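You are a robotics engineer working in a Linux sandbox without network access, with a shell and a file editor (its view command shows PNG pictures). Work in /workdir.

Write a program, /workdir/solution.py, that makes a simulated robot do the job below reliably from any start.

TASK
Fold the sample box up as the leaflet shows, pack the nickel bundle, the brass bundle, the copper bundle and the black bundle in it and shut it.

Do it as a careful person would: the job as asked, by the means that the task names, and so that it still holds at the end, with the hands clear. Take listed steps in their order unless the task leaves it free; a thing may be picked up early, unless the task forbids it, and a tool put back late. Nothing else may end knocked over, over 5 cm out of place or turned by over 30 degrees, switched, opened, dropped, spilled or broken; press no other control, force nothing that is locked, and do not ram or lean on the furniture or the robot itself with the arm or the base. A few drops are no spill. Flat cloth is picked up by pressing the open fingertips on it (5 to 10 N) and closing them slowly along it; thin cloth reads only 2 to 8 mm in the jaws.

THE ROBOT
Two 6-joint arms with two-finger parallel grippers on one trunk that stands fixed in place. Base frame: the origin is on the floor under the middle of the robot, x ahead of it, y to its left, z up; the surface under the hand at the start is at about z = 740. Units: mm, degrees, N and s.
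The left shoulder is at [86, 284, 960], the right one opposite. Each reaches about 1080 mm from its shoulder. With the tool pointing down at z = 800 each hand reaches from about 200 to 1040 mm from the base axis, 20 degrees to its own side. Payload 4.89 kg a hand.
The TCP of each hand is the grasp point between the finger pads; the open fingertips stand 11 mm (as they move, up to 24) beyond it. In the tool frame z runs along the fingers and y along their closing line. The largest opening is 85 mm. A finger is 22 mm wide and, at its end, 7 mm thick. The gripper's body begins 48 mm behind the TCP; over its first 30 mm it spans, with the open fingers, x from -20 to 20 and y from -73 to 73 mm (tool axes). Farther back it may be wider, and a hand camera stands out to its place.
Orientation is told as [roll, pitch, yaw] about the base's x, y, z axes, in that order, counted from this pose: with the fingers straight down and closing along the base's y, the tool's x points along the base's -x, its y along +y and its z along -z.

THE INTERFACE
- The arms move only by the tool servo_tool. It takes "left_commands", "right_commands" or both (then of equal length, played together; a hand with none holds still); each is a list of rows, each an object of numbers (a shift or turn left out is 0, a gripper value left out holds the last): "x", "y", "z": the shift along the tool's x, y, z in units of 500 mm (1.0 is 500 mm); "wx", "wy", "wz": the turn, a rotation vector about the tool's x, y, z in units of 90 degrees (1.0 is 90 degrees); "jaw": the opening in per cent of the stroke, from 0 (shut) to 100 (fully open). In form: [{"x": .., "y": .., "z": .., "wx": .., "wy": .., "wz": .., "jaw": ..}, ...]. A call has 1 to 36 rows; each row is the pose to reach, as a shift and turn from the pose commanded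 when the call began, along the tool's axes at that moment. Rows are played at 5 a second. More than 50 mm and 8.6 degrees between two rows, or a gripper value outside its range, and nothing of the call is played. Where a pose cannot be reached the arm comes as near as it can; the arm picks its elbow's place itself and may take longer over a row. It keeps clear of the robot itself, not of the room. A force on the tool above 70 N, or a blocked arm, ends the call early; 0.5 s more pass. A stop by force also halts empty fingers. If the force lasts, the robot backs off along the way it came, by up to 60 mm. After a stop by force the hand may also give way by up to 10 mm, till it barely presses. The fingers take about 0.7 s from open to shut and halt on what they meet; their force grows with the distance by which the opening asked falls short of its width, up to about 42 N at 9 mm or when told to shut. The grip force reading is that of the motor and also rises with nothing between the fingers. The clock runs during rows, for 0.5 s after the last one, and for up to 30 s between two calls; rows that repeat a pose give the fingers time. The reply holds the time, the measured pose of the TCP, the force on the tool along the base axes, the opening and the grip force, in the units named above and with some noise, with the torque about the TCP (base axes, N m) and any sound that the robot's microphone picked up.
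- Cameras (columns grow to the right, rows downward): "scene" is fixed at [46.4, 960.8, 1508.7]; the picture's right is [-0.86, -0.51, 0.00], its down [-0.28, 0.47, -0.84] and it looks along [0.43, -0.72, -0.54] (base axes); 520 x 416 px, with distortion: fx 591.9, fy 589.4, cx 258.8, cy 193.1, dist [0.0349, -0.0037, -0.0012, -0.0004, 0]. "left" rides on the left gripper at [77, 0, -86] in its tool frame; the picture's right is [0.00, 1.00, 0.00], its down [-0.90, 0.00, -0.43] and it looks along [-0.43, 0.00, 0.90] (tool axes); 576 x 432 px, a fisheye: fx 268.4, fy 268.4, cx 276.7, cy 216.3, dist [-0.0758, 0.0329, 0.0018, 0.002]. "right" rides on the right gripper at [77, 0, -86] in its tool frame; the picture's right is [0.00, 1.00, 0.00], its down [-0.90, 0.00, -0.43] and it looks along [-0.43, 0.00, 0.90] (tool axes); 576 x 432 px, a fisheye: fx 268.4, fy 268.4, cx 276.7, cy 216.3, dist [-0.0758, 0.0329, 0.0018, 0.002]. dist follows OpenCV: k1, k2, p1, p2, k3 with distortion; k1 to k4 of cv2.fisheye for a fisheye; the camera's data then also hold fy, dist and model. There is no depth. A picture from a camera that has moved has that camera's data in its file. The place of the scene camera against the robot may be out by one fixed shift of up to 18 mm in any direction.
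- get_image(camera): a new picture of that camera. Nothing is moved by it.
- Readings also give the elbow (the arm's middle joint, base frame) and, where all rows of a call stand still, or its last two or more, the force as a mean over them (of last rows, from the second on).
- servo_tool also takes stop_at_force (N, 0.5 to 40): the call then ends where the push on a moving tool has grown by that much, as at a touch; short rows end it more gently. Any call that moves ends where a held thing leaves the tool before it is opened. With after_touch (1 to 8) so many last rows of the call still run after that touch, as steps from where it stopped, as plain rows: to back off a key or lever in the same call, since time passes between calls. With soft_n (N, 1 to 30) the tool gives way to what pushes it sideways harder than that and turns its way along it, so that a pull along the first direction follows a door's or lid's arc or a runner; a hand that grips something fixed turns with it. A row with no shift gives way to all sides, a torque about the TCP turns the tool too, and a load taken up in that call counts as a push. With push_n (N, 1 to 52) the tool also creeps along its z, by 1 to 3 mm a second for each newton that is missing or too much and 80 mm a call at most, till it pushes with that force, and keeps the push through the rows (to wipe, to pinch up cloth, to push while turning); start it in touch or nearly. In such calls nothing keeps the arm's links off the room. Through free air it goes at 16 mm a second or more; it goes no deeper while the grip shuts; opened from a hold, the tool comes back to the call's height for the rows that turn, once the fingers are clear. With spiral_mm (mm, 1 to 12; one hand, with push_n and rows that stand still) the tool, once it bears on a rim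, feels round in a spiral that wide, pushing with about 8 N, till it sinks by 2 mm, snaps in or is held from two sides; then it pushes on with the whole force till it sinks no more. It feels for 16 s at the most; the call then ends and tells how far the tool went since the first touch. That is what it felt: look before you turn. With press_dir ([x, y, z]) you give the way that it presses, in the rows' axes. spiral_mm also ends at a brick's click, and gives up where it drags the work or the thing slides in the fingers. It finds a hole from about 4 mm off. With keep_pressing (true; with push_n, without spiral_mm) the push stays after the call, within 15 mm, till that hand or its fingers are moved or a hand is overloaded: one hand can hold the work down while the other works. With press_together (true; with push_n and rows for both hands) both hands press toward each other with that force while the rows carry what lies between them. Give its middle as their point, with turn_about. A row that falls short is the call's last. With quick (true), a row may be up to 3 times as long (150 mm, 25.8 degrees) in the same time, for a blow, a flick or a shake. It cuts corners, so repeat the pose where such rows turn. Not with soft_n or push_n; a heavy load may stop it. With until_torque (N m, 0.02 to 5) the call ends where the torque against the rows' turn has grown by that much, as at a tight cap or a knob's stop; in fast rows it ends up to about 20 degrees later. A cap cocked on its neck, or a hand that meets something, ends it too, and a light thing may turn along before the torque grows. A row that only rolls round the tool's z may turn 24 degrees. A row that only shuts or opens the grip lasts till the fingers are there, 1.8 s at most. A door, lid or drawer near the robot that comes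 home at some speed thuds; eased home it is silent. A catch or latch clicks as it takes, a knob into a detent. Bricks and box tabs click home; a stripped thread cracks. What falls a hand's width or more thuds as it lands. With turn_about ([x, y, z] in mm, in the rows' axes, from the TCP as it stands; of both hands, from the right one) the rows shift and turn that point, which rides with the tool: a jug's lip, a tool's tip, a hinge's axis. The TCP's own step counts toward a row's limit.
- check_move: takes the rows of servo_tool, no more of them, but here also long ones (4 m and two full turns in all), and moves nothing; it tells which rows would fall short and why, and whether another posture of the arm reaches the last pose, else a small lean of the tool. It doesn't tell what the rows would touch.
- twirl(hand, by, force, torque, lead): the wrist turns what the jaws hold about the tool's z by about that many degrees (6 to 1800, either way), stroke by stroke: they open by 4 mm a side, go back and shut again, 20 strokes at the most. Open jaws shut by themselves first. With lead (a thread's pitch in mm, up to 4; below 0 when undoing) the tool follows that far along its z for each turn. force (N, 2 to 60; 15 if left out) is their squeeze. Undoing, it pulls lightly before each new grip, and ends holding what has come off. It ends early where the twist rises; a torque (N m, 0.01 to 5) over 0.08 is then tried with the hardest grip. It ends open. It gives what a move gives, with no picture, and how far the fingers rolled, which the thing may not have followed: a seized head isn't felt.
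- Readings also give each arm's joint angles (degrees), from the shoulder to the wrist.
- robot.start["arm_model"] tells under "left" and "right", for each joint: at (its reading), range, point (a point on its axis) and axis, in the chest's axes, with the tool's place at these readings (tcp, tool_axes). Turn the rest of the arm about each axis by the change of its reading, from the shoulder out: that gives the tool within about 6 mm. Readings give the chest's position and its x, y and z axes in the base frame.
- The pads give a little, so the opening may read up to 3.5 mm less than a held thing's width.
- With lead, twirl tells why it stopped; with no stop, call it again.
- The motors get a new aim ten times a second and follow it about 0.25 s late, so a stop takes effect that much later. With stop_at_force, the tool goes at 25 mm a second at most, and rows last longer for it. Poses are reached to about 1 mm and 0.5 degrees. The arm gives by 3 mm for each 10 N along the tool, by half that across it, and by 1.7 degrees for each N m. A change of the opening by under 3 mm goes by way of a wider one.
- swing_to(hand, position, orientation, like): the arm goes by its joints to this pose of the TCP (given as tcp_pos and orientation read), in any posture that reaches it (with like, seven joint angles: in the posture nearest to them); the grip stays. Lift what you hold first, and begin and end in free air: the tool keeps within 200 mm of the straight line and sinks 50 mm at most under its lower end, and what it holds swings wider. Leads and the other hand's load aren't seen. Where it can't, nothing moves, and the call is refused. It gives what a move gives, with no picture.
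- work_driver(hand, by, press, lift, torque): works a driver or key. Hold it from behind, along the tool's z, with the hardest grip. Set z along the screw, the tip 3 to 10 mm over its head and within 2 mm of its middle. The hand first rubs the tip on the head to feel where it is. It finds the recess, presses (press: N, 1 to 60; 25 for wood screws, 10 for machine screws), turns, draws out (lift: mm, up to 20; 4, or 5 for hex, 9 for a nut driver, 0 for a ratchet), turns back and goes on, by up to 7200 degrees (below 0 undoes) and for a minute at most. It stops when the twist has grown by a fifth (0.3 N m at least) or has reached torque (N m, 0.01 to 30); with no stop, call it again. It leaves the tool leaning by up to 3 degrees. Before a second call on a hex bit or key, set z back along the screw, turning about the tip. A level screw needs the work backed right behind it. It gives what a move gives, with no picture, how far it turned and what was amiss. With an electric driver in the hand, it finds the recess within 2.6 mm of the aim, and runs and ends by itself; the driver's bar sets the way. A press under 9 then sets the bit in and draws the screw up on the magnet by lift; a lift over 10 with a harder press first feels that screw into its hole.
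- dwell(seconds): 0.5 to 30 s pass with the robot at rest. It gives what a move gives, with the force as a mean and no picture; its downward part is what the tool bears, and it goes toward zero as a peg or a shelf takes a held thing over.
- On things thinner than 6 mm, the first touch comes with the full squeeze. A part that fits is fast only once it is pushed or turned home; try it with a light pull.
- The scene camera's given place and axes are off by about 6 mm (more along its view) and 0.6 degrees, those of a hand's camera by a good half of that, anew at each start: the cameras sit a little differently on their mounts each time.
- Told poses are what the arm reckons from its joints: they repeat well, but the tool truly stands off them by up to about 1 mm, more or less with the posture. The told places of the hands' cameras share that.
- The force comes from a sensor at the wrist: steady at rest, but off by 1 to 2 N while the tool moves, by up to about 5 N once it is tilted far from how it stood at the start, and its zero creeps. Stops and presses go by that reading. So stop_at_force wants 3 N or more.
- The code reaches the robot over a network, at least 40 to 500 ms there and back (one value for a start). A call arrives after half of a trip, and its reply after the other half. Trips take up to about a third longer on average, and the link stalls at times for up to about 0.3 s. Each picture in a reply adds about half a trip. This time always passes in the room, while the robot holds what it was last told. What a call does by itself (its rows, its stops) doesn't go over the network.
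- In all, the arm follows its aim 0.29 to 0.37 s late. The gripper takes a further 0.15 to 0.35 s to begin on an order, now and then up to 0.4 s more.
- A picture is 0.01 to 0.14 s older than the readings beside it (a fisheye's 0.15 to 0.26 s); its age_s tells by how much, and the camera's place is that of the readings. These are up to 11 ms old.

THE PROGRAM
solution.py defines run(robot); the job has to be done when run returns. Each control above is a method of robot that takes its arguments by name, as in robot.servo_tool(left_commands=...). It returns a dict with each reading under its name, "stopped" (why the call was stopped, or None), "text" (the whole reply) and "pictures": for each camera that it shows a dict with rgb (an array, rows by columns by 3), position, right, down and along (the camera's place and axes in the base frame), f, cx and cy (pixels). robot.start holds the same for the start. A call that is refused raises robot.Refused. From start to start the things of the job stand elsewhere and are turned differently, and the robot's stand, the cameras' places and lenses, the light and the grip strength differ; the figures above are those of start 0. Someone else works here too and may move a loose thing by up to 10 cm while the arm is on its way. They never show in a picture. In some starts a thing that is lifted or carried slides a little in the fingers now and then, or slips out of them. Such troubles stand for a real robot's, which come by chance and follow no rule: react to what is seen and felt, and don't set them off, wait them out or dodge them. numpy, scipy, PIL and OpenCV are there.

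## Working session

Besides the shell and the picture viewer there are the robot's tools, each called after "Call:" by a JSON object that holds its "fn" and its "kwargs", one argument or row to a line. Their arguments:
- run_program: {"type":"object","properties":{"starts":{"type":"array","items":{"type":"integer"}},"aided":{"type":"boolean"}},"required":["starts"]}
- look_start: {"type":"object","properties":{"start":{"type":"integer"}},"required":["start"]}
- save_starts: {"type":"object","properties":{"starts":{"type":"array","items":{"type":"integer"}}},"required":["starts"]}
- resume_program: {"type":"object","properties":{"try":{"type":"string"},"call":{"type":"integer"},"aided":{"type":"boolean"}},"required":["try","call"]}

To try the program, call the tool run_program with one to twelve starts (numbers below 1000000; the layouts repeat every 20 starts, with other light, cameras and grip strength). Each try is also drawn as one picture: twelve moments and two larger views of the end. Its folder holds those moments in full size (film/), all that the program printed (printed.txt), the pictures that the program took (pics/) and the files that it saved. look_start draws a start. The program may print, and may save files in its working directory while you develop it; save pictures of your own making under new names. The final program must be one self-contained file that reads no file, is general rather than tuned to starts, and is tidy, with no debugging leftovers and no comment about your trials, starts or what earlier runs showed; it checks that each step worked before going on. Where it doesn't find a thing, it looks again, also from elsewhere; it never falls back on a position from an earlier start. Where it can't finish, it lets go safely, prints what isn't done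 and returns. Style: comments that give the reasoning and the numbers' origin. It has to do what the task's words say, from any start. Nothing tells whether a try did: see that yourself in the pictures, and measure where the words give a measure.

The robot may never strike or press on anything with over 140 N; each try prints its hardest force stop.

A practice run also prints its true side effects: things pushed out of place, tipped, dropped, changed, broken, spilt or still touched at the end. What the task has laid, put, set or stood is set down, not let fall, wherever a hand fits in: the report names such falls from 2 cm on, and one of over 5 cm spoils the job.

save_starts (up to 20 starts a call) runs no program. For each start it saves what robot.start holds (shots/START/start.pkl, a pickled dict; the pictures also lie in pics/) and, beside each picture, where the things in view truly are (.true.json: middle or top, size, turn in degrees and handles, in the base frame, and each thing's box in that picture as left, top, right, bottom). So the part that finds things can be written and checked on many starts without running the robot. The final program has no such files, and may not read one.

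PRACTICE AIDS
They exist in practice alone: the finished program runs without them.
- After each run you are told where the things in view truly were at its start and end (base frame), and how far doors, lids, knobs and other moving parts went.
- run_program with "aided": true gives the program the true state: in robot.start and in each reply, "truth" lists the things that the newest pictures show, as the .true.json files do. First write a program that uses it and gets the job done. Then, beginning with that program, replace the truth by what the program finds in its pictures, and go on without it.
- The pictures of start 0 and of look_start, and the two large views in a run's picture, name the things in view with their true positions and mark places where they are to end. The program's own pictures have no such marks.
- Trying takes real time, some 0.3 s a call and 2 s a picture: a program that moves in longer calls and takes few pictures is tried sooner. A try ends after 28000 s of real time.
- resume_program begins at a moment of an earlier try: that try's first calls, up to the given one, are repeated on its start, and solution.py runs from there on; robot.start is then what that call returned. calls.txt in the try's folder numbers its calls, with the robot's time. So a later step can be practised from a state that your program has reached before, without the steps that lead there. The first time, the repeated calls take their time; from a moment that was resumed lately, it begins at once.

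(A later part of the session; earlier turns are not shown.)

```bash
        rig.move(hand, under(80, 10, 100), under(45, 5, 100), shifted(under(45, 5, 100), self.box.vector((0, 70, 0))), step=15)
        self.park(hand)
        self.unpin()
        self.box.bend.update({"back wall": 46, "lid": 10})
        if self.measure(self.inspect(self.front, -20), "back wall", 0, 70) < 34:
            raise Hitch("the back wall does not stay up")

    # ----- packing

    def find(self, name):
        """Hover over a bundle, with the fingers across it, and return where it lies just now."""
        hand = self.front
        for search in range(4):
            if name not in self.bundles:
                self.bundles.update(find_bundles(self.overview(400 + 40 * (search % 3)), np.array([520, 0]), 400))
                self.park(self.rear)
            if name in self.bundles:
                place = self.bundles.pop(name)
                self.rig.travel({hand: self.over(place, 130)}, 210)
                seen = find_bundles([self.rig.look(hand)], place, 130).get(name)
                if seen is not None:
                    self.bundles[name] = seen
                    if np.linalg.norm((seen - place)[:2]) < 25:
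                        return seen
        raise Hitch(f"the {name} bundle is not to be seen")

    def over(self, place, z, opening=38):
        """The camera goes on the robot's side of the hand, away from the leaflet."""
        along = np.array([*spoke(place[2]), 0])
        camera = along * np.sign(along @ [-1, 0.35 * SIDE[self.front], 0] or 1)
        return (*tip_pose((*place[:2], TABLE + z), tool(-UP, camera), BUNDLE[1])[:2], opening)

    def pack(self, name):
        """Lay a bundle along the box, in one of four rows that leave the wings and the flap their way down."""
        rig, hand = self.rig, self.front
        place = self.find(name)
        rig.move(hand, self.over(place, 32))
        if rig.move(hand, self.over(place, 7.5), stop_at_force=6):
            raise Hitch(f"a finger came down on something beside the {name} bundle")
        rig.grip(hand, 0)
        if not 12 < rig.opening(hand) < 21:
            raise Hitch(f"the {name} bundle is not between the fingers")
        # The second bundle comes down with room to spare and is slid up to the first, to leave the last a gap.
        entry, x = {"nickel": (-44, -44), "brass": (-5, -18), "copper": (44, 44), "black": (13, 13)}[name]

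        def at(x, z, opening=0, y=3):
            return (*self.finger((x, y, z), camera=(0, -1, 0), opening=BUNDLE[1])[:2], opening)

        lifted = self.over(place, 75, 0)
        beside = self.box.point((min(-185, self.box.local(lifted[0])[0]), -10, lifted[0][2] - TABLE))
        rig.move(hand, self.over(place, 20, 0), lifted, (beside, lifted[1], 0), carrying=True)  # round the raised lid
        rig.travel({hand: at(entry, 100)}, 75, carrying=True)
        if not self.locate(rig.look(hand)):
            raise Hitch("the box is not to be seen")
        rig.move(hand, at(entry, 100), at(entry, 55), carrying=True)
        if entry != x:
            rig.move(hand, at(entry, 13.5), step=4, stop_at_force=4, carrying=True)
            rig.move(hand, *(shifted(rig.aim[hand], self.box.vector((to - entry, 0, 1))) for to in (x - 2, x)),
                     step=5, carrying=True)
        rig.move(hand, at(x, 7), step=5, stop_at_force=4, carrying=True)
        rig.grip(hand, 21.5)
        rig.move(hand, at(x, 130, 21.5), step=20)
        del self.bundles[name]

    def shut_lid(self):
        """Bring the lid down with one hand while a finger of the other guides the flap in behind the front wall."""
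        rig, hand, guide = self.rig, self.rear, self.front
        self.inspect(guide, -20, 130)

        def span(wall, lid, distance, slope=None, gap=0):
            # One fingertip is on the lid; the other, 75 mm off, trails behind it and ends against the back wall.
            first = self.on_lid(wall, lid, distance, gap)
            if slope:
                return self.straddle(first, first + 75 * spoke(-slope))
            return self.straddle(first, (71, first[1] - np.sqrt(75 ** 2 - (71 - first[0]) ** 2)))

        def on_flap(y, z):
            return self.finger((0, y - 10.8, z - 3.8), (0, 0.18, -1), (0, -1, 0))

        ready = span(42, 8, 95, 55, gap=25)
        rig.travel({guide: on_flap(-125, 70), hand: shifted(ready, self.box.vector((0, 30, 30)))}, 150)
        rig.move(hand, ready, span(46, 10, 95, 55), span(70, 12, 95, 55), span(88, 20, 95, 52), span(89, 40, 90, 45), step=10)
        rig.move(hand, span(89, 55, 70, 42), span(89, 65, 62), span(89, 72, 62), step=6)
        # The guide takes the flap by its very edge and pushes it 5 mm past the inner wall's face, at Y = -60.
        rig.move(guide, on_flap(-90, 60), step=8)
        rows = {guide: [], hand: []}
        for y, z, lid in ((-86, 59.5, 72), (-82, 59, 72), (-79, 57.5, 71.5), (-76, 56, 71), (-72.5, 54, 70.5),
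                          (-69, 52.5, 70), (-65.5, 51.5, 69.5), (-62, 50.5, 69), (-59, 50.5, 69), (-55.5, 50.5, 69)):
            rows[guide].append(on_flap(y, z))
            rows[hand].append(span(89, lid, 62))
        rig.play(rows)
        rig.move(hand, span(89, 73, 62), span(89, 80, 62), step=1.5)
        rig.move(guide, on_flap(-80, 53), on_flap(-120, 100), step=8)
        rig.move(hand, span(89, 90, 62), span(89, 100, 62), step=2)  # 100 degrees, as the arm gives: about 14 N
        rig.wait(8)
        rig.move(hand, shifted(rig.aim[hand], 20 * UP), step=4)
        rig.move(hand, shifted(rig.aim[hand], 120 * UP))
        self.park(hand)
        self.box.bend.update({"back wall": 89, "lid": 92, "flap": 88})
        rig.travel({guide: camera_pose(self.box.point((-190, -20, 190)), self.box.vector((1, 0, 0)), 0)}, 110)
        if self.measure(rig.look(guide), "lid", 30, 92) < 82:
            raise Hitch("the lid does not stay shut")


def run(robot):
    job = Job(robot)
    steps = job.steps()
    for index, (what, *step) in enumerate(steps):
        try:
            job.attempt(*step)
        except (Unfinished, Hitch, robot.Refused) as trouble:
            print(f"Could not {what}: {trouble}. Not done:", "; ".join(later[0] for later in steps[index:]))
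            return
    job.park(*SIDE)
E
cat > z_dev.py <<'E'
# ======================= dev overlay =======================
import pickle, time, traceback, sys
np.set_printoptions(precision=1,suppress=True,linewidth=200)
_LOG=open("log.txt","w"); _T0=time.time()
def log(*a): _LOG.write(" ".join(map(str,a))+"\n"); _LOG.flush()
class Spy:
    def __init__(s,robot): s.r=robot; s.start=robot.start; s.Refused=robot.Refused; s.n=0; s.T={}; s.last={}; s.job=None; s.new={}; s.take(robot.start); s.t=0; s.meta={}
    def take(s,r):
        s.new={t['name']:t for t in r.get('truth',[]) or []}; s.T.update(s.new)
    def bends(s,T=None):
        o={}; T=s.T if T is None else T
        if not s.job or not s.job.box: return o
        for n in PANELS:
            k=n.replace('wing','lid wing').replace('flap','lid flap').replace('near','right' if s.job.box.handed>0 else 'left').replace('far','left' if s.job.box.handed>0 else 'right')
            if 'sample box '+k in T: o[n]=T['sample box '+k]['now']
        return o
    def place(s):
        b=s.T.get('sample box')
        if b is None: return None
        return np.array([*b['centre'][:2],b['yaw']+90.])
    def err(s):
        p=s.place(); b=s.job.box
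        if p is None or b is None: return ''
        d=b.vector(np.eye(3))@np.r_[b.place[:2]-p[:2],0]; return 'err(%.1f,%.1f,%.1f)'%(d[0],d[1],wrap(b.place[2]-p[2]))
    def state(s):
        cur={''.join(w[0] for w in k.split()).upper() if ' ' in k else k:round(v) for k,v in s.bends(s.new).items()}
        if 'FW' in cur and 0: pass
        cur={}
        for k,v in s.bends(s.new).items(): cur[SH[k]]=round(v)
        b=s.new.get('sample box')
        if b: cur['box']='%d,%d,y%.0f'%(*b['centre'][:2],b['yaw'])+(',t%.0f'%b['tilt'] if b['tilt']>1 else '')
        for n in BUNDLES:
            t=s.new.get(n+' bundle')
            if t and (n not in s.last or np.linalg.norm(np.subtract(t['centre'],s.last[n+'_']))>2):
                cur[n]='%d,%d,%d'%tuple(t['centre']); s.last[n+'_']=t['centre']
        o=' '.join('%s=%s'%(k,v) for k,v in cur.items() if s.last.get(k,0)!=v); s.last.update(cur); return o
    def __getattr__(s,name):
        def f(**k):
            s.n+=1
            r=getattr(s.r,name)(**k); s.take(r)
            fr=[x for x in traceback.extract_stack()[:-1] if x.name not in('call','play','move','travel','grip','wait','look','<listcomp>','<dictcomp>')][-1]
            s.t=r.get('time_s',s.t); o='#%d %.0fs %s:%d %s'%(s.n,s.t,fr.name,fr.lineno,{'servo_tool':'','get_image':'LOOK'}.get(name,name))
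            b=s.job.box
            for h in SIDE:
                if h+'_commands' in k and name=='servo_tool' and b is not None:
                    s.job.rig.reading=r; F=np.array(r[h+'_contact_force'])@b.axes().T
                    o+=' %s(%.1f,%.1f,%.1f) F(%.0f,%.0f,%.0f)'%('F' if h==s.job.front else 'R',*b.local(s.job.rig.tip(h)),*F)+(' j%.1f'%r[h+'_opening'] if r[h+'_opening']>.5 else '')
            if name=='get_image':
                s.meta[s.n]=dict(hand=k['camera'],box=b and (b.place.copy(),b.handed,dict(b.bend)),marks=set(s.job.landmarks),corr=copy.deepcopy(s.job.rig.corrections),place=s.place(),bend=s.bends(),opening=s.job.rig.opening(k['camera']),where=[x.name for x in traceback.extract_stack()[-5:-2]],T={n:s.T.get(n+' bundle') for n in BUNDLES})
                pickle.dump(s.meta,open('meta.pkl','wb'))
            extra=[l for l in r.get('text','').split('\n') if l.startswith('heard') or 'short' in l]
            log(o,'|',s.state(),('STOP '+str(r['stopped'])[:110]) if r.get('stopped') else '',*extra)
            return r
        return f
SH={'near side':'NS','far side':'FS','near front ear':'NFE','far front ear':'FFE','near back ear':'NBE','far back ear':'FBE','front wall':'FRW','wall top':'WT','inner wall':'IW','back wall':'BW','lid':'LID','near wing':'NW','far wing':'FW','flap':'FLAP'}
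_fit,_mb,_fb,_cp=fit_box,measure_bend,find_bundles,choose_place
def fit_box(*a,**k):
    b,q=_fit(*a,**k); old=SPY.job.box; SPY.job.box=b; log('  fit %.2f'%q,b.place,SPY.err()); SPY.job.box=old; return b,q
def measure_bend(v,b,n,an):
    r=_mb(v,b,n,an); log('  bend',n,r,'true',SPY.bends().get(n)); return r
def find_bundles(*a,**k):
    r=_fb(*a,**k); o=''
    for n,p in r.items():
        t=SPY.T.get(n+' bundle'); o+=' %s %s'%(n,p if not t else 'err'+str(np.r_[p[:2]-t['centre'][:2],wrap(2*(p[2]-t['yaw']-90))/2]))
    log('  bundles',o); return r
def choose_place(b,*a):
    r=_cp(b,*a); log('  move',r-b.place); return r
_att=Job.attempt
def _attempt(self,step,*a):
    def f(*a):
        try: return step(*a)
        except Hitch as e: log('!! HITCH',e); raise
    return _att(self,f,*a)
Job.attempt=_attempt
_run=run
def run(robot):
    global SPY
    SPY=Spy(robot); job=SPY.job=Job(SPY); steps=job.steps(); first=0; hist={}
    if RESUME:
        hist=pickle.load(open(RESUME[0],'rb')); first=RESUME[1]; SPY.n,d,rd,bx=hist[first]
        job.__dict__.update(d); job.rig.__dict__.update(rd)
        if bx: job.box=Box(bx[0]); job.box.handed=bx[1]; job.box.bend=bx[2]
        hist={k:v for k,v in hist.items() if k<=first}
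    for i,(what,*step) in enumerate(steps):
        if i<first: continue
        b=job.box
        hist[i]=copy.deepcopy((SPY.n,{k:v for k,v in job.__dict__.items() if k not in('rig','box')},{k:v for k,v in job.rig.__dict__.items() if k not in('robot','reading')},b and (b.place,b.handed,b.bend))); pickle.dump(hist,open('state.pkl','wb'))
        log('== step %d call %d %s  [%.0fs/%.0f]'%(i,SPY.n,what,SPY.t,time.time()-_T0))
        if i>=UNTIL: break
        try: job.attempt(*step)
        except Exception as e:
            log('!! FAILED',what,repr(e),traceback.format_exc()[-600:] if not isinstance(e,Unfinished) else ''); break
    else:
        job.park(*SIDE); log('== DONE [%.0fs/%.0f]'%(SPY.t,time.time()-_T0))
    log('== end',{SH[k]:round(v) for k,v in SPY.bends().items()},[(n[:2],job.box.local(SPY.T[n+' bundle']['centre'])) for n in BUNDLES if n+' bundle' in SPY.T and job.box])
    if 'extra' in globals(): extra(job)
E
cat > /workdir/mk <<'E'
#!/bin/bash
# mk [final] | mk [-r RUN/START STEP] [-u UNTIL] [extra.py]
cd /workdir/src; R=None; U=99
if [ "$1" = final ]; then cat [a-e]_*.py > ../solution.py; exit; fi
if [ "$1" = -r ]; then d=/workdir/runs/${2%/*}_start${2#*/}; R="('$d/state.pkl',$3)"; echo $d; python -c "import pickle;print('call',pickle.load(open('$d/state.pkl','rb'))[$3][0])"; shift 3; fi
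if [ "$1" = -u ]; then U=$2; shift 2; fi
(cat [a-e]_*.py; echo "RESUME=$R; UNTIL=$U"; cat z_dev.py "$@") > ../solution.py; python -m pyflakes ../solution.py 2>/dev/null; python -m py_compile ../solution.py
E
chmod +x /workdir/mk; cat > x_reach.py <<'E'
def extra(job):
    rig=job.rig
    if abs(job.box.place[0]-410)>40 or job.rear!='right': return
    h='right'; rig.travel({h:tip_pose((450,-200,950),LEVEL)},200)
    for name,ax,z in(('vert',LEVEL,745),('lean40',tool((0,.84,-1),(-1,0,0)),760),('lean55',tool((0,1.43,-1),(-1,0,0)),800),('lean35c',tool((0,.7,-1),(0,-1,0)),800)):
        for y in(-50,-120,-190,-260,-330):
            xs=list(range(400,179,-20))
            rig.call('check_move',right_commands=[rig.row(h,tip_pose((x,y,z),ax)) for x in xs]); t=rig.reading['text']
            m=re.search(r'row (\d+): ([^;]*)',t); log('reach',name,y,(xs[int(m.group(1))-1],m.group(2)) if m else 'ok')
E
cd /workdir; ./mk x_reach.py; cat > fake.py <<'E'
# dry run without physics: catches coding errors and too-long rows
import sys,numpy as np,pickle
from scipy.spatial.transform import Rotation as Ro
src=open('solution.py').read(); G={}; import os; os.makedirs('/tmp/fk',exist_ok=True); os.chdir('/tmp/fk'); exec(compile(src,'solution.py','exec'),G)
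L=G['LEVEL']
class Fake:
    class Refused(Exception): pass
    def __init__(s,place):
        s.p={'left':(np.array([600,300,1000.]),L),'right':(np.array([600,-300,1000.]),L)}; s.j={'left':85,'right':85}; s.t=0; s.F=np.zeros(3); s.start=s.rd(); s.place=place; s.worst={}
    def rd(s,**k):
        r=dict(time_s=s.t,stopped=None,text='heard: click',pictures={'left':None,'right':None})
        for h,(p,R) in s.p.items(): r.update({h+'_tcp_pos':p,h+'_orientation':Ro.from_matrix(R@L).as_euler('xyz',degrees=True),h+'_contact_force':s.F,h+'_opening':s.j[h]})
        return r
    def servo_tool(s,**k):
        import traceback; names=[x.name for x in traceback.extract_stack()]
        for h in s.p:
            rows=k.get(h+'_commands')
            if not rows: continue
            assert len(rows)<=36; p0,R0=s.p[h]
            for r in rows:
                p=p0+R0@np.array([r['x'],r['y'],r['z']])*500; R=R0@Ro.from_rotvec(np.array([r['wx'],r['wy'],r['wz']])*np.pi/2).as_matrix()
                d=np.linalg.norm(p-s.p[h][0]); a=np.degrees(Ro.from_matrix(s.p[h][1].T@R).magnitude())
                assert d<50 and a<8.6,(d,a); s.p[h]=(p,R)
                if 'jaw' in r: s.j[h]=r['jaw']*.85
            if 'grip' in names and s.j[h]==0: s.j[h]=17 if 'pack' in names else 9 if 'latch_front_wall' in names else 3
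            n=len(rows)
            s.F=np.zeros(3)
            if 'lift_edge' in names and s.p[h][0][2]<765:
                f=sys._getframe()
                while f.f_code.co_name!='lift_edge': f=f.f_back
                s.F=f.f_locals['self'].box.vector(f.f_locals['out'])*15
        s.t+=n*.2+.8; return s.rd()
    def dwell(s,seconds): s.t+=seconds; return s.rd()
    def get_image(s,camera): s.t+=1; return s.rd()
    def check_move(s,**k): return s.rd()
for place in((410,65,270),(458,-19,55)):
    class V:
        def __init__(s,*a): pass
    G['View']=V; G['search_box']=lambda *a:place; G['_fit']=lambda v,b,*a,**k:(b,1)
    G['_mb']=lambda v,b,n,a:80 if 'side' in n else b.bend[n]
    G['_fb']=lambda *a:{n:np.array([620,150-100*i,40*i+.5]) for i,n in enumerate(G['BUNDLES'])}
    G['run'](Fake(place))
print(''.join(l for l in open('log.txt') if l[:2] in('==','!!') or l[0] not in '# ' or l.startswith('  File'))[:5000])
E
python fake.py | grep -v reach | tail -32
```

```text
== step 13 call 159 crease the flap  [386s/1]
== step 14 call 169 raise the back wall  [410s/1]
== step 15 call 197 pack the nickel bundle  [474s/1]
== step 16 call 209 pack the brass bundle  [495s/1]
== step 17 call 223 pack the copper bundle  [522s/1]
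== step 18 call 235 pack the black bundle  [543s/1]
== step 19 call 247 shut the lid  [565s/1]
== DONE [619s/1]
== end {} []
== step 0 call 0 find the blank and the bundles  [0s/1]
== step 1 call 17 fold the near side up  [36s/1]
== step 2 call 34 slide the blank to where there is room  [77s/1]
== step 3 call 46 fold the far side up  [102s/2]
== step 4 call 64 turn the back ears in  [143s/2]
== step 5 call 74 turn the front ears in  [178s/2]
== step 6 call 94 stand the sides upright  [231s/2]
== step 7 call 106 crease the inner wall  [254s/2]
== step 8 call 116 raise the front wall  [282s/2]
== step 9 call 126 roll the front wall over and latch it  [310s/2]
== step 10 call 151 slide the box to where there is room  [354s/2]
== step 11 call 151 fold the near wing in  [354s/3]
== step 12 call 169 fold the far wing in  [397s/3]
== step 13 call 179 crease the flap  [425s/3]
== step 14 call 189 raise the back wall  [449s/3]
== step 15 call 217 pack the nickel bundle  [513s/3]
== step 16 call 229 pack the brass bundle  [536s/3]
== step 17 call 243 pack the copper bundle  [560s/3]
== step 18 call 255 pack the black bundle  [580s/3]
== step 19 call 267 shut the lid  [605s/3]
== DONE [659s/3]
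== end {} []
```

```bash
cd /workdir && ls && wc -l src/*.py && cat src/a_model.py src/c_rig.py
```

```text
L
M
__pycache__
cal030.pkl
cam.py
dev
fake.py
geo.py
lay.py
mk
pics
plan.py
runs
shots
solution.py
src
start0
t1.py
t2.py
t3.py
t4.py
t5.py
t6.py
tab.py
vt.py
  112 src/a_model.py
  271 src/b_vision.py
  173 src/c_rig.py
   53 src/d_plan.py
  586 src/e_job.py
    9 src/x_reach.py
   96 src/z_dev.py
 1300 total
"""Fold the sample box, pack the four bundles in it and shut it.

Lengths are in mm, angles in degrees, forces in N. Most places are given in the box's own frame:
its origin is on the table under the middle of the base, Y runs toward the lid, X across toward the
robot, Z up. The "front" hand is the one at the front wall's end, the "rear" hand the one at the lid's.
"""
import copy
import re

import cv2
import numpy as np
from scipy.optimize import least_squares, linear_sum_assignment
from scipy.spatial.transform import Rotation

UP = np.array([0.0, 0.0, 1.0])
TABLE = 740.0                       # height of the work surface
SIDE = {"left": 1, "right": -1}     # the sign of y on each arm's side


class Unfinished(Exception):
    """A step did not work, and trying it again did not help."""


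def unit(v):
    v = np.asarray(v, float)
    return v / np.linalg.norm(v, axis=-1, keepdims=True)


def spoke(angle):
    return np.array([np.cos(np.radians(angle)), np.sin(np.radians(angle))])


def turn(axis, angle):
    return Rotation.from_rotvec(unit(axis) * np.radians(angle)).as_matrix()


def wrap(angle):
    return (angle + 180) % 360 - 180


# ---------------------------------------------------------------------------------------------------
# The box: fourteen stiff panels joined by creases, measured on pictures of the flat blank
# ---------------------------------------------------------------------------------------------------
CARD = 3.0  # thickness; the creases turn about lines half-way up


def both_halves(half):
    return half + [(-x, y) for x, y in half[::-1]]


# name: (the panel that it hangs on, a point of the crease, the way out from the crease, outline)
PANELS = {
    "base": (None, (0, 0), (0, 1), both_halves([(76.5, -69), (76.5, 69)])),
    "front wall": ("base", (0, -69), (0, -1), both_halves([(77.5, -69), (77.5, -112)])),
    "wall top": ("front wall", (0, -112), (0, -1), both_halves([(73, -112), (73, -119)])),
    "inner wall": ("wall top", (0, -119), (0, -1),
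                   both_halves([(73.5, -119), (71, -160), (58, -160), (58, -163), (26, -163), (26, -160)])),
    "back wall": ("base", (0, 69), (0, 1), both_halves([(77, 69), (77, 112)])),
    "lid": ("back wall", (0, 112), (0, 1), both_halves([(72, 112), (72, 240)])),
    "flap": ("lid", (0, 240), (0, 1), both_halves([(67.5, 240), (55.5, 276)])),
}
FLANKS = {"near": 1, "far": -1}
for flank, sign in FLANKS.items():
    for part, parent, (hinge_x, hinge_y), (out_x, out_y), outline in (
            ("side", "base", (76.5, 0), (1, 0), [(76.5, -66), (120, -66), (120, 66), (76.5, 66)]),
            ("front ear", flank + " side", (0, -66), (0, -1),
             [(79.5, -66), (79.5, -121), (107.5, -121), (118, -100), (118, -66)]),
            ("back ear", flank + " side", (0, 66), (0, 1),
             [(79.5, 66), (79.5, 117), (108, 117), (118, 97), (118, 66)]),
            ("wing", "lid", (72, 0), (1, 0), [(72, 120), (93.5, 129.5), (107.5, 160), (107.5, 222), (72, 234)])):
        PANELS[f"{flank} {part}"] = (parent, (sign * hinge_x, hinge_y), (sign * out_x, out_y),
                                     [(sign * x, y) for x, y in outline])


class Box:
    """Where the box lies (x, y and the heading of its Y) and how far each crease is bent."""

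    def __init__(self, place):
        self.place = np.array(place, float)
        self.handed = -1 if spoke(self.place[2])[1] > 0 else 1  # mirrors X so that it points at the robot
        self.bend = dict.fromkeys(PANELS, 0.0)

    def changed(self, place=None, bend=()):
        other = copy.deepcopy(self)
        other.place = np.array(self.place if place is None else place, float)
        other.bend.update(bend)
        return other

    def axes(self):
        c, s = spoke(self.place[2])
        return np.array([[self.handed * s, -self.handed * c, 0], [c, s, 0], UP])

    def vector(self, v):
        return np.asarray(v, float) @ self.axes()

    def point(self, p):
        return self.vector(p) + [self.place[0], self.place[1], TABLE]

    def local(self, p):
        return (np.asarray(p, float) - self.point((0, 0, 0))) @ self.axes().T

    def panels(self):
        """Each panel's corners half-way through the card, and its normal, in the box's frame."""
        moves, placed = {None: (np.eye(3), np.zeros(3))}, {}
        for name, (parent, hinge, out, outline) in PANELS.items():
            own, hinge = turn(np.cross((*out, 0), UP), self.bend[name]), np.array([*hinge, CARD / 2])
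            rotation, shift = moves[parent]
            moves[name] = rotation, shift = rotation @ own, rotation @ (hinge - own @ hinge) + shift
            placed[name] = np.c_[outline, np.full(len(outline), CARD / 2)] @ rotation.T + shift, rotation[:, 2]
        return placed


# ---------------------------------------------------------------------------------------------------
# Moving. A pose is (TCP, tool axes as columns, opening in mm or None to leave the fingers as they are).
# ---------------------------------------------------------------------------------------------------
STROKE = 85.0
STIFFNESS = 2.8                 # N for each mm by which an arm is held off its aim
LEVEL = np.diag([-1.0, 1.0, -1.0])  # the tool's axes at orientation [0, 0, 0]


class Hitch(Exception):
    """Something is not as this try at a step expects: look again and start the step anew."""


def tool(fingers, camera):
    """Tool axes from the way the fingers point and the side that the camera is on."""
    z = unit(fingers)
    x = unit(np.asarray(camera, float) - z * (z @ np.asarray(camera, float)))
    return np.column_stack([x, np.cross(z, x), z])


def tip_pose(tip, axes, opening=0.0):
    """The pose that puts the middle between the fingertips here.

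    The fingers swing on 57.5 mm links, so the tips stand 23.5 mm beyond the TCP shut and 11 mm open.
    """
    reach = SHUT - 57.2 + np.sqrt(57.5 ** 2 - (opening / 2 - 5.5) ** 2)
    return np.asarray(tip, float) - axes[:, 2] * reach, axes, opening


def camera_pose(eye, camera, tilt):
    """The pose that puts the camera here, on that side of the hand, with the fingers tilted toward it."""
    axes = tool(-UP + np.tan(np.radians(tilt)) * unit(camera), camera)
    return np.asarray(eye, float) - axes @ LENS, axes, 0.0


def shifted(pose, by):
    return (pose[0] + by, *pose[1:])


def line(start, end, step):
    """Rows from one pose to the next, `step` mm and at most 8 degrees apart."""
    twist = Rotation.from_matrix(start[1].T @ end[1]).as_rotvec()
    count = int(max(np.linalg.norm(end[0] - start[0]) / step, np.degrees(np.linalg.norm(twist)) / 8)) + 1
    return [(start[0] + (end[0] - start[0]) * t, start[1] @ Rotation.from_rotvec(twist * t).as_matrix(), end[2])
            for t in np.arange(1, count + 1) / count]


def from_shoulder(hand, point):
    """A point as (ahead, inward) from the upright axis that the arm stands on, at x = 60, y = +-420."""
    return np.stack([point[..., 0] - 60, 420 - SIDE[hand] * point[..., 1]], -1)


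def tilt_and_heading(hand, pose):
    """Split the tool's axes into a tilt and a heading that the last joint reaches without wrapping round.

    That joint reads the arm's pan plus the heading; the wrist lies 242 mm behind the TCP and 130 mm
    inward of the arm's plane.
    """
    fingers = pose[1][:, 2]
    tilt = np.cross(-UP, fingers) / np.sinc(np.arccos(min(1.0, -fingers[2])) / np.pi)
    level = Rotation.from_rotvec(-tilt).as_matrix() @ pose[1] @ LEVEL
    ahead, inward = from_shoulder(hand, pose[0] - 242 * fingers)
    pan = SIDE[hand] * np.degrees(np.arctan2(inward, ahead) - np.arcsin(130 / max(np.hypot(ahead, inward), 200)))
    return tilt, wrap(np.degrees(np.arctan2(level[1, 0], level[0, 0])) + pan) - pan


class Rig:
    """The robot, driven by poses in the base frame."""

    def __init__(self, robot):
        self.robot, self.reading, self.clicks = robot, robot.start, 0
        self.aim = {hand: self.pose(hand) for hand in SIDE}
        self.corrections = {hand: np.zeros(6) for hand in SIDE}

    def call(self, control, **arguments):
        self.reading = getattr(self.robot, control)(**arguments)
        self.clicks += sum(text.count("click") for text in self.reading["text"].split("\n") if text.startswith("heard"))

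    def pose(self, hand):
        axes = Rotation.from_euler("xyz", self.reading[hand + "_orientation"], degrees=True).as_matrix() @ LEVEL
        return np.array(self.reading[hand + "_tcp_pos"], float), axes, None

    def tip(self, hand):
        position, axes, _ = self.pose(hand)
        return position - tip_pose((0, 0, 0), axes, self.opening(hand))[0]

    def force(self, hand):
        return np.array(self.reading[hand + "_contact_force"], float)

    def opening(self, hand):
        return float(np.clip(self.reading[hand + "_opening"], 0, STROKE))

    def row(self, hand, pose):
        position, axes, _ = self.aim[hand]
        shift = axes.T @ (pose[0] - position) / 500
        twist = Rotation.from_matrix(axes.T @ pose[1]).as_rotvec() / (np.pi / 2)
        row = dict(zip(("x", "y", "z", "wx", "wy", "wz"), map(float, (*shift, *twist))))
        if pose[2] is not None:
            row["jaw"] = float(np.clip(pose[2] / STROKE * 100, 0, 100))
        return row

    def play(self, paths, carrying=False, **options):
        """Play rows for one hand or both. Returns True if they ended at a touch that was asked for."""
        while True:
            count = max(map(len, paths.values()))
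            if count == 0:
                return False
            paths = {hand: path + path[-1:] * (count - len(path)) for hand, path in paths.items()}
            self.call("servo_tool", **options, **{hand + "_commands": [self.row(hand, pose) for pose in path[:36]]
                                                  for hand, path in paths.items()})
            why = self.reading["stopped"]
            for hand, path in paths.items():
                self.aim[hand] = self.pose(hand) if why else (*path[:36][-1][:2], None)
            if not why:
                paths = {hand: path[36:] for hand, path in paths.items()}
            elif "left the tool" in why and not carrying:
                # Open fingers that stop pressing on card are taken for a lost load: go on from that row.
                row = min(int(re.search(r"row (\d+)", why).group(1)), count) - 1
                paths = {hand: line(self.aim[hand], path[row], 10) + path[row + 1:] for hand, path in paths.items()}
            elif "stop_at_force" in options and "left the tool" not in why:
                return True
            else:
                raise Hitch(why)

    def move(self, hand, *poses, step=25, **options):
        rows, last = [], self.aim[hand]
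        for pose in poses:
            rows += line(last, pose, step)
            last = pose
        return self.play({hand: rows}, **options)

    def grip(self, hand, opening):
        self.play({hand: [(*self.aim[hand][:2], opening)]})

    def wait(self, seconds):
        self.call("dwell", seconds=seconds)

    def route(self, hand, goal, height, detour):
        """Rows through free air: up till the tips are `height` over the table, across, and down to the goal.

        The way across bulges by `detour` toward the arm's own side, to pass the other hand.
        """
        def raised(pose):
            return shifted(pose, UP * max(0.0, TABLE + height - (pose[0] + SHUT * pose[1][:, 2])[2]))

        start, end = raised(self.aim[hand]), raised(goal)
        (tilt, heading), (end_tilt, end_heading) = tilt_and_heading(hand, start), tilt_and_heading(hand, end)
        degrees = np.hypot(end_heading - heading, np.degrees(np.linalg.norm(end_tilt - tilt)))
        count = int(max((np.linalg.norm(end[0] - start[0]) + 2 * detour) / 44, degrees / 7.8)) + 1
        stops = [start] + [
            (start[0] + (end[0] - start[0]) * t + [0, SIDE[hand] * detour * np.sin(np.pi * t), 0],
             Rotation.from_rotvec(tilt + (end_tilt - tilt) * t).as_matrix()
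             @ turn(UP, heading + (end_heading - heading) * t) @ LEVEL, goal[2])
            for t in np.arange(1, count + 1) / count] + [goal]
        rows, last = [], self.aim[hand]
        for pose in stops:
            if not rows or pose is not goal or np.any(goal[0] != end[0]):
                rows += line(last, pose, 48)
            last = pose
        return rows

    def travel(self, goals, height=110, detour=0, **options):
        """Take hands through free air to their goals."""
        self.play({hand: self.route(hand, goal, height, detour) for hand, goal in goals.items()}, **options)
        for hand in goals:
            # A touch or a press leaves the arm's own aim slightly off ours; in free air the reading tells it.
            if np.linalg.norm(self.pose(hand)[0] - self.aim[hand][0]) > 1.3:
                self.aim[hand] = self.pose(hand)

    def look(self, hand):
        picture = self.robot.get_image(camera=hand)["pictures"][hand]
        return View(picture, hand, self.pose(hand)[1], self.opening(hand), self.corrections[hand])
```

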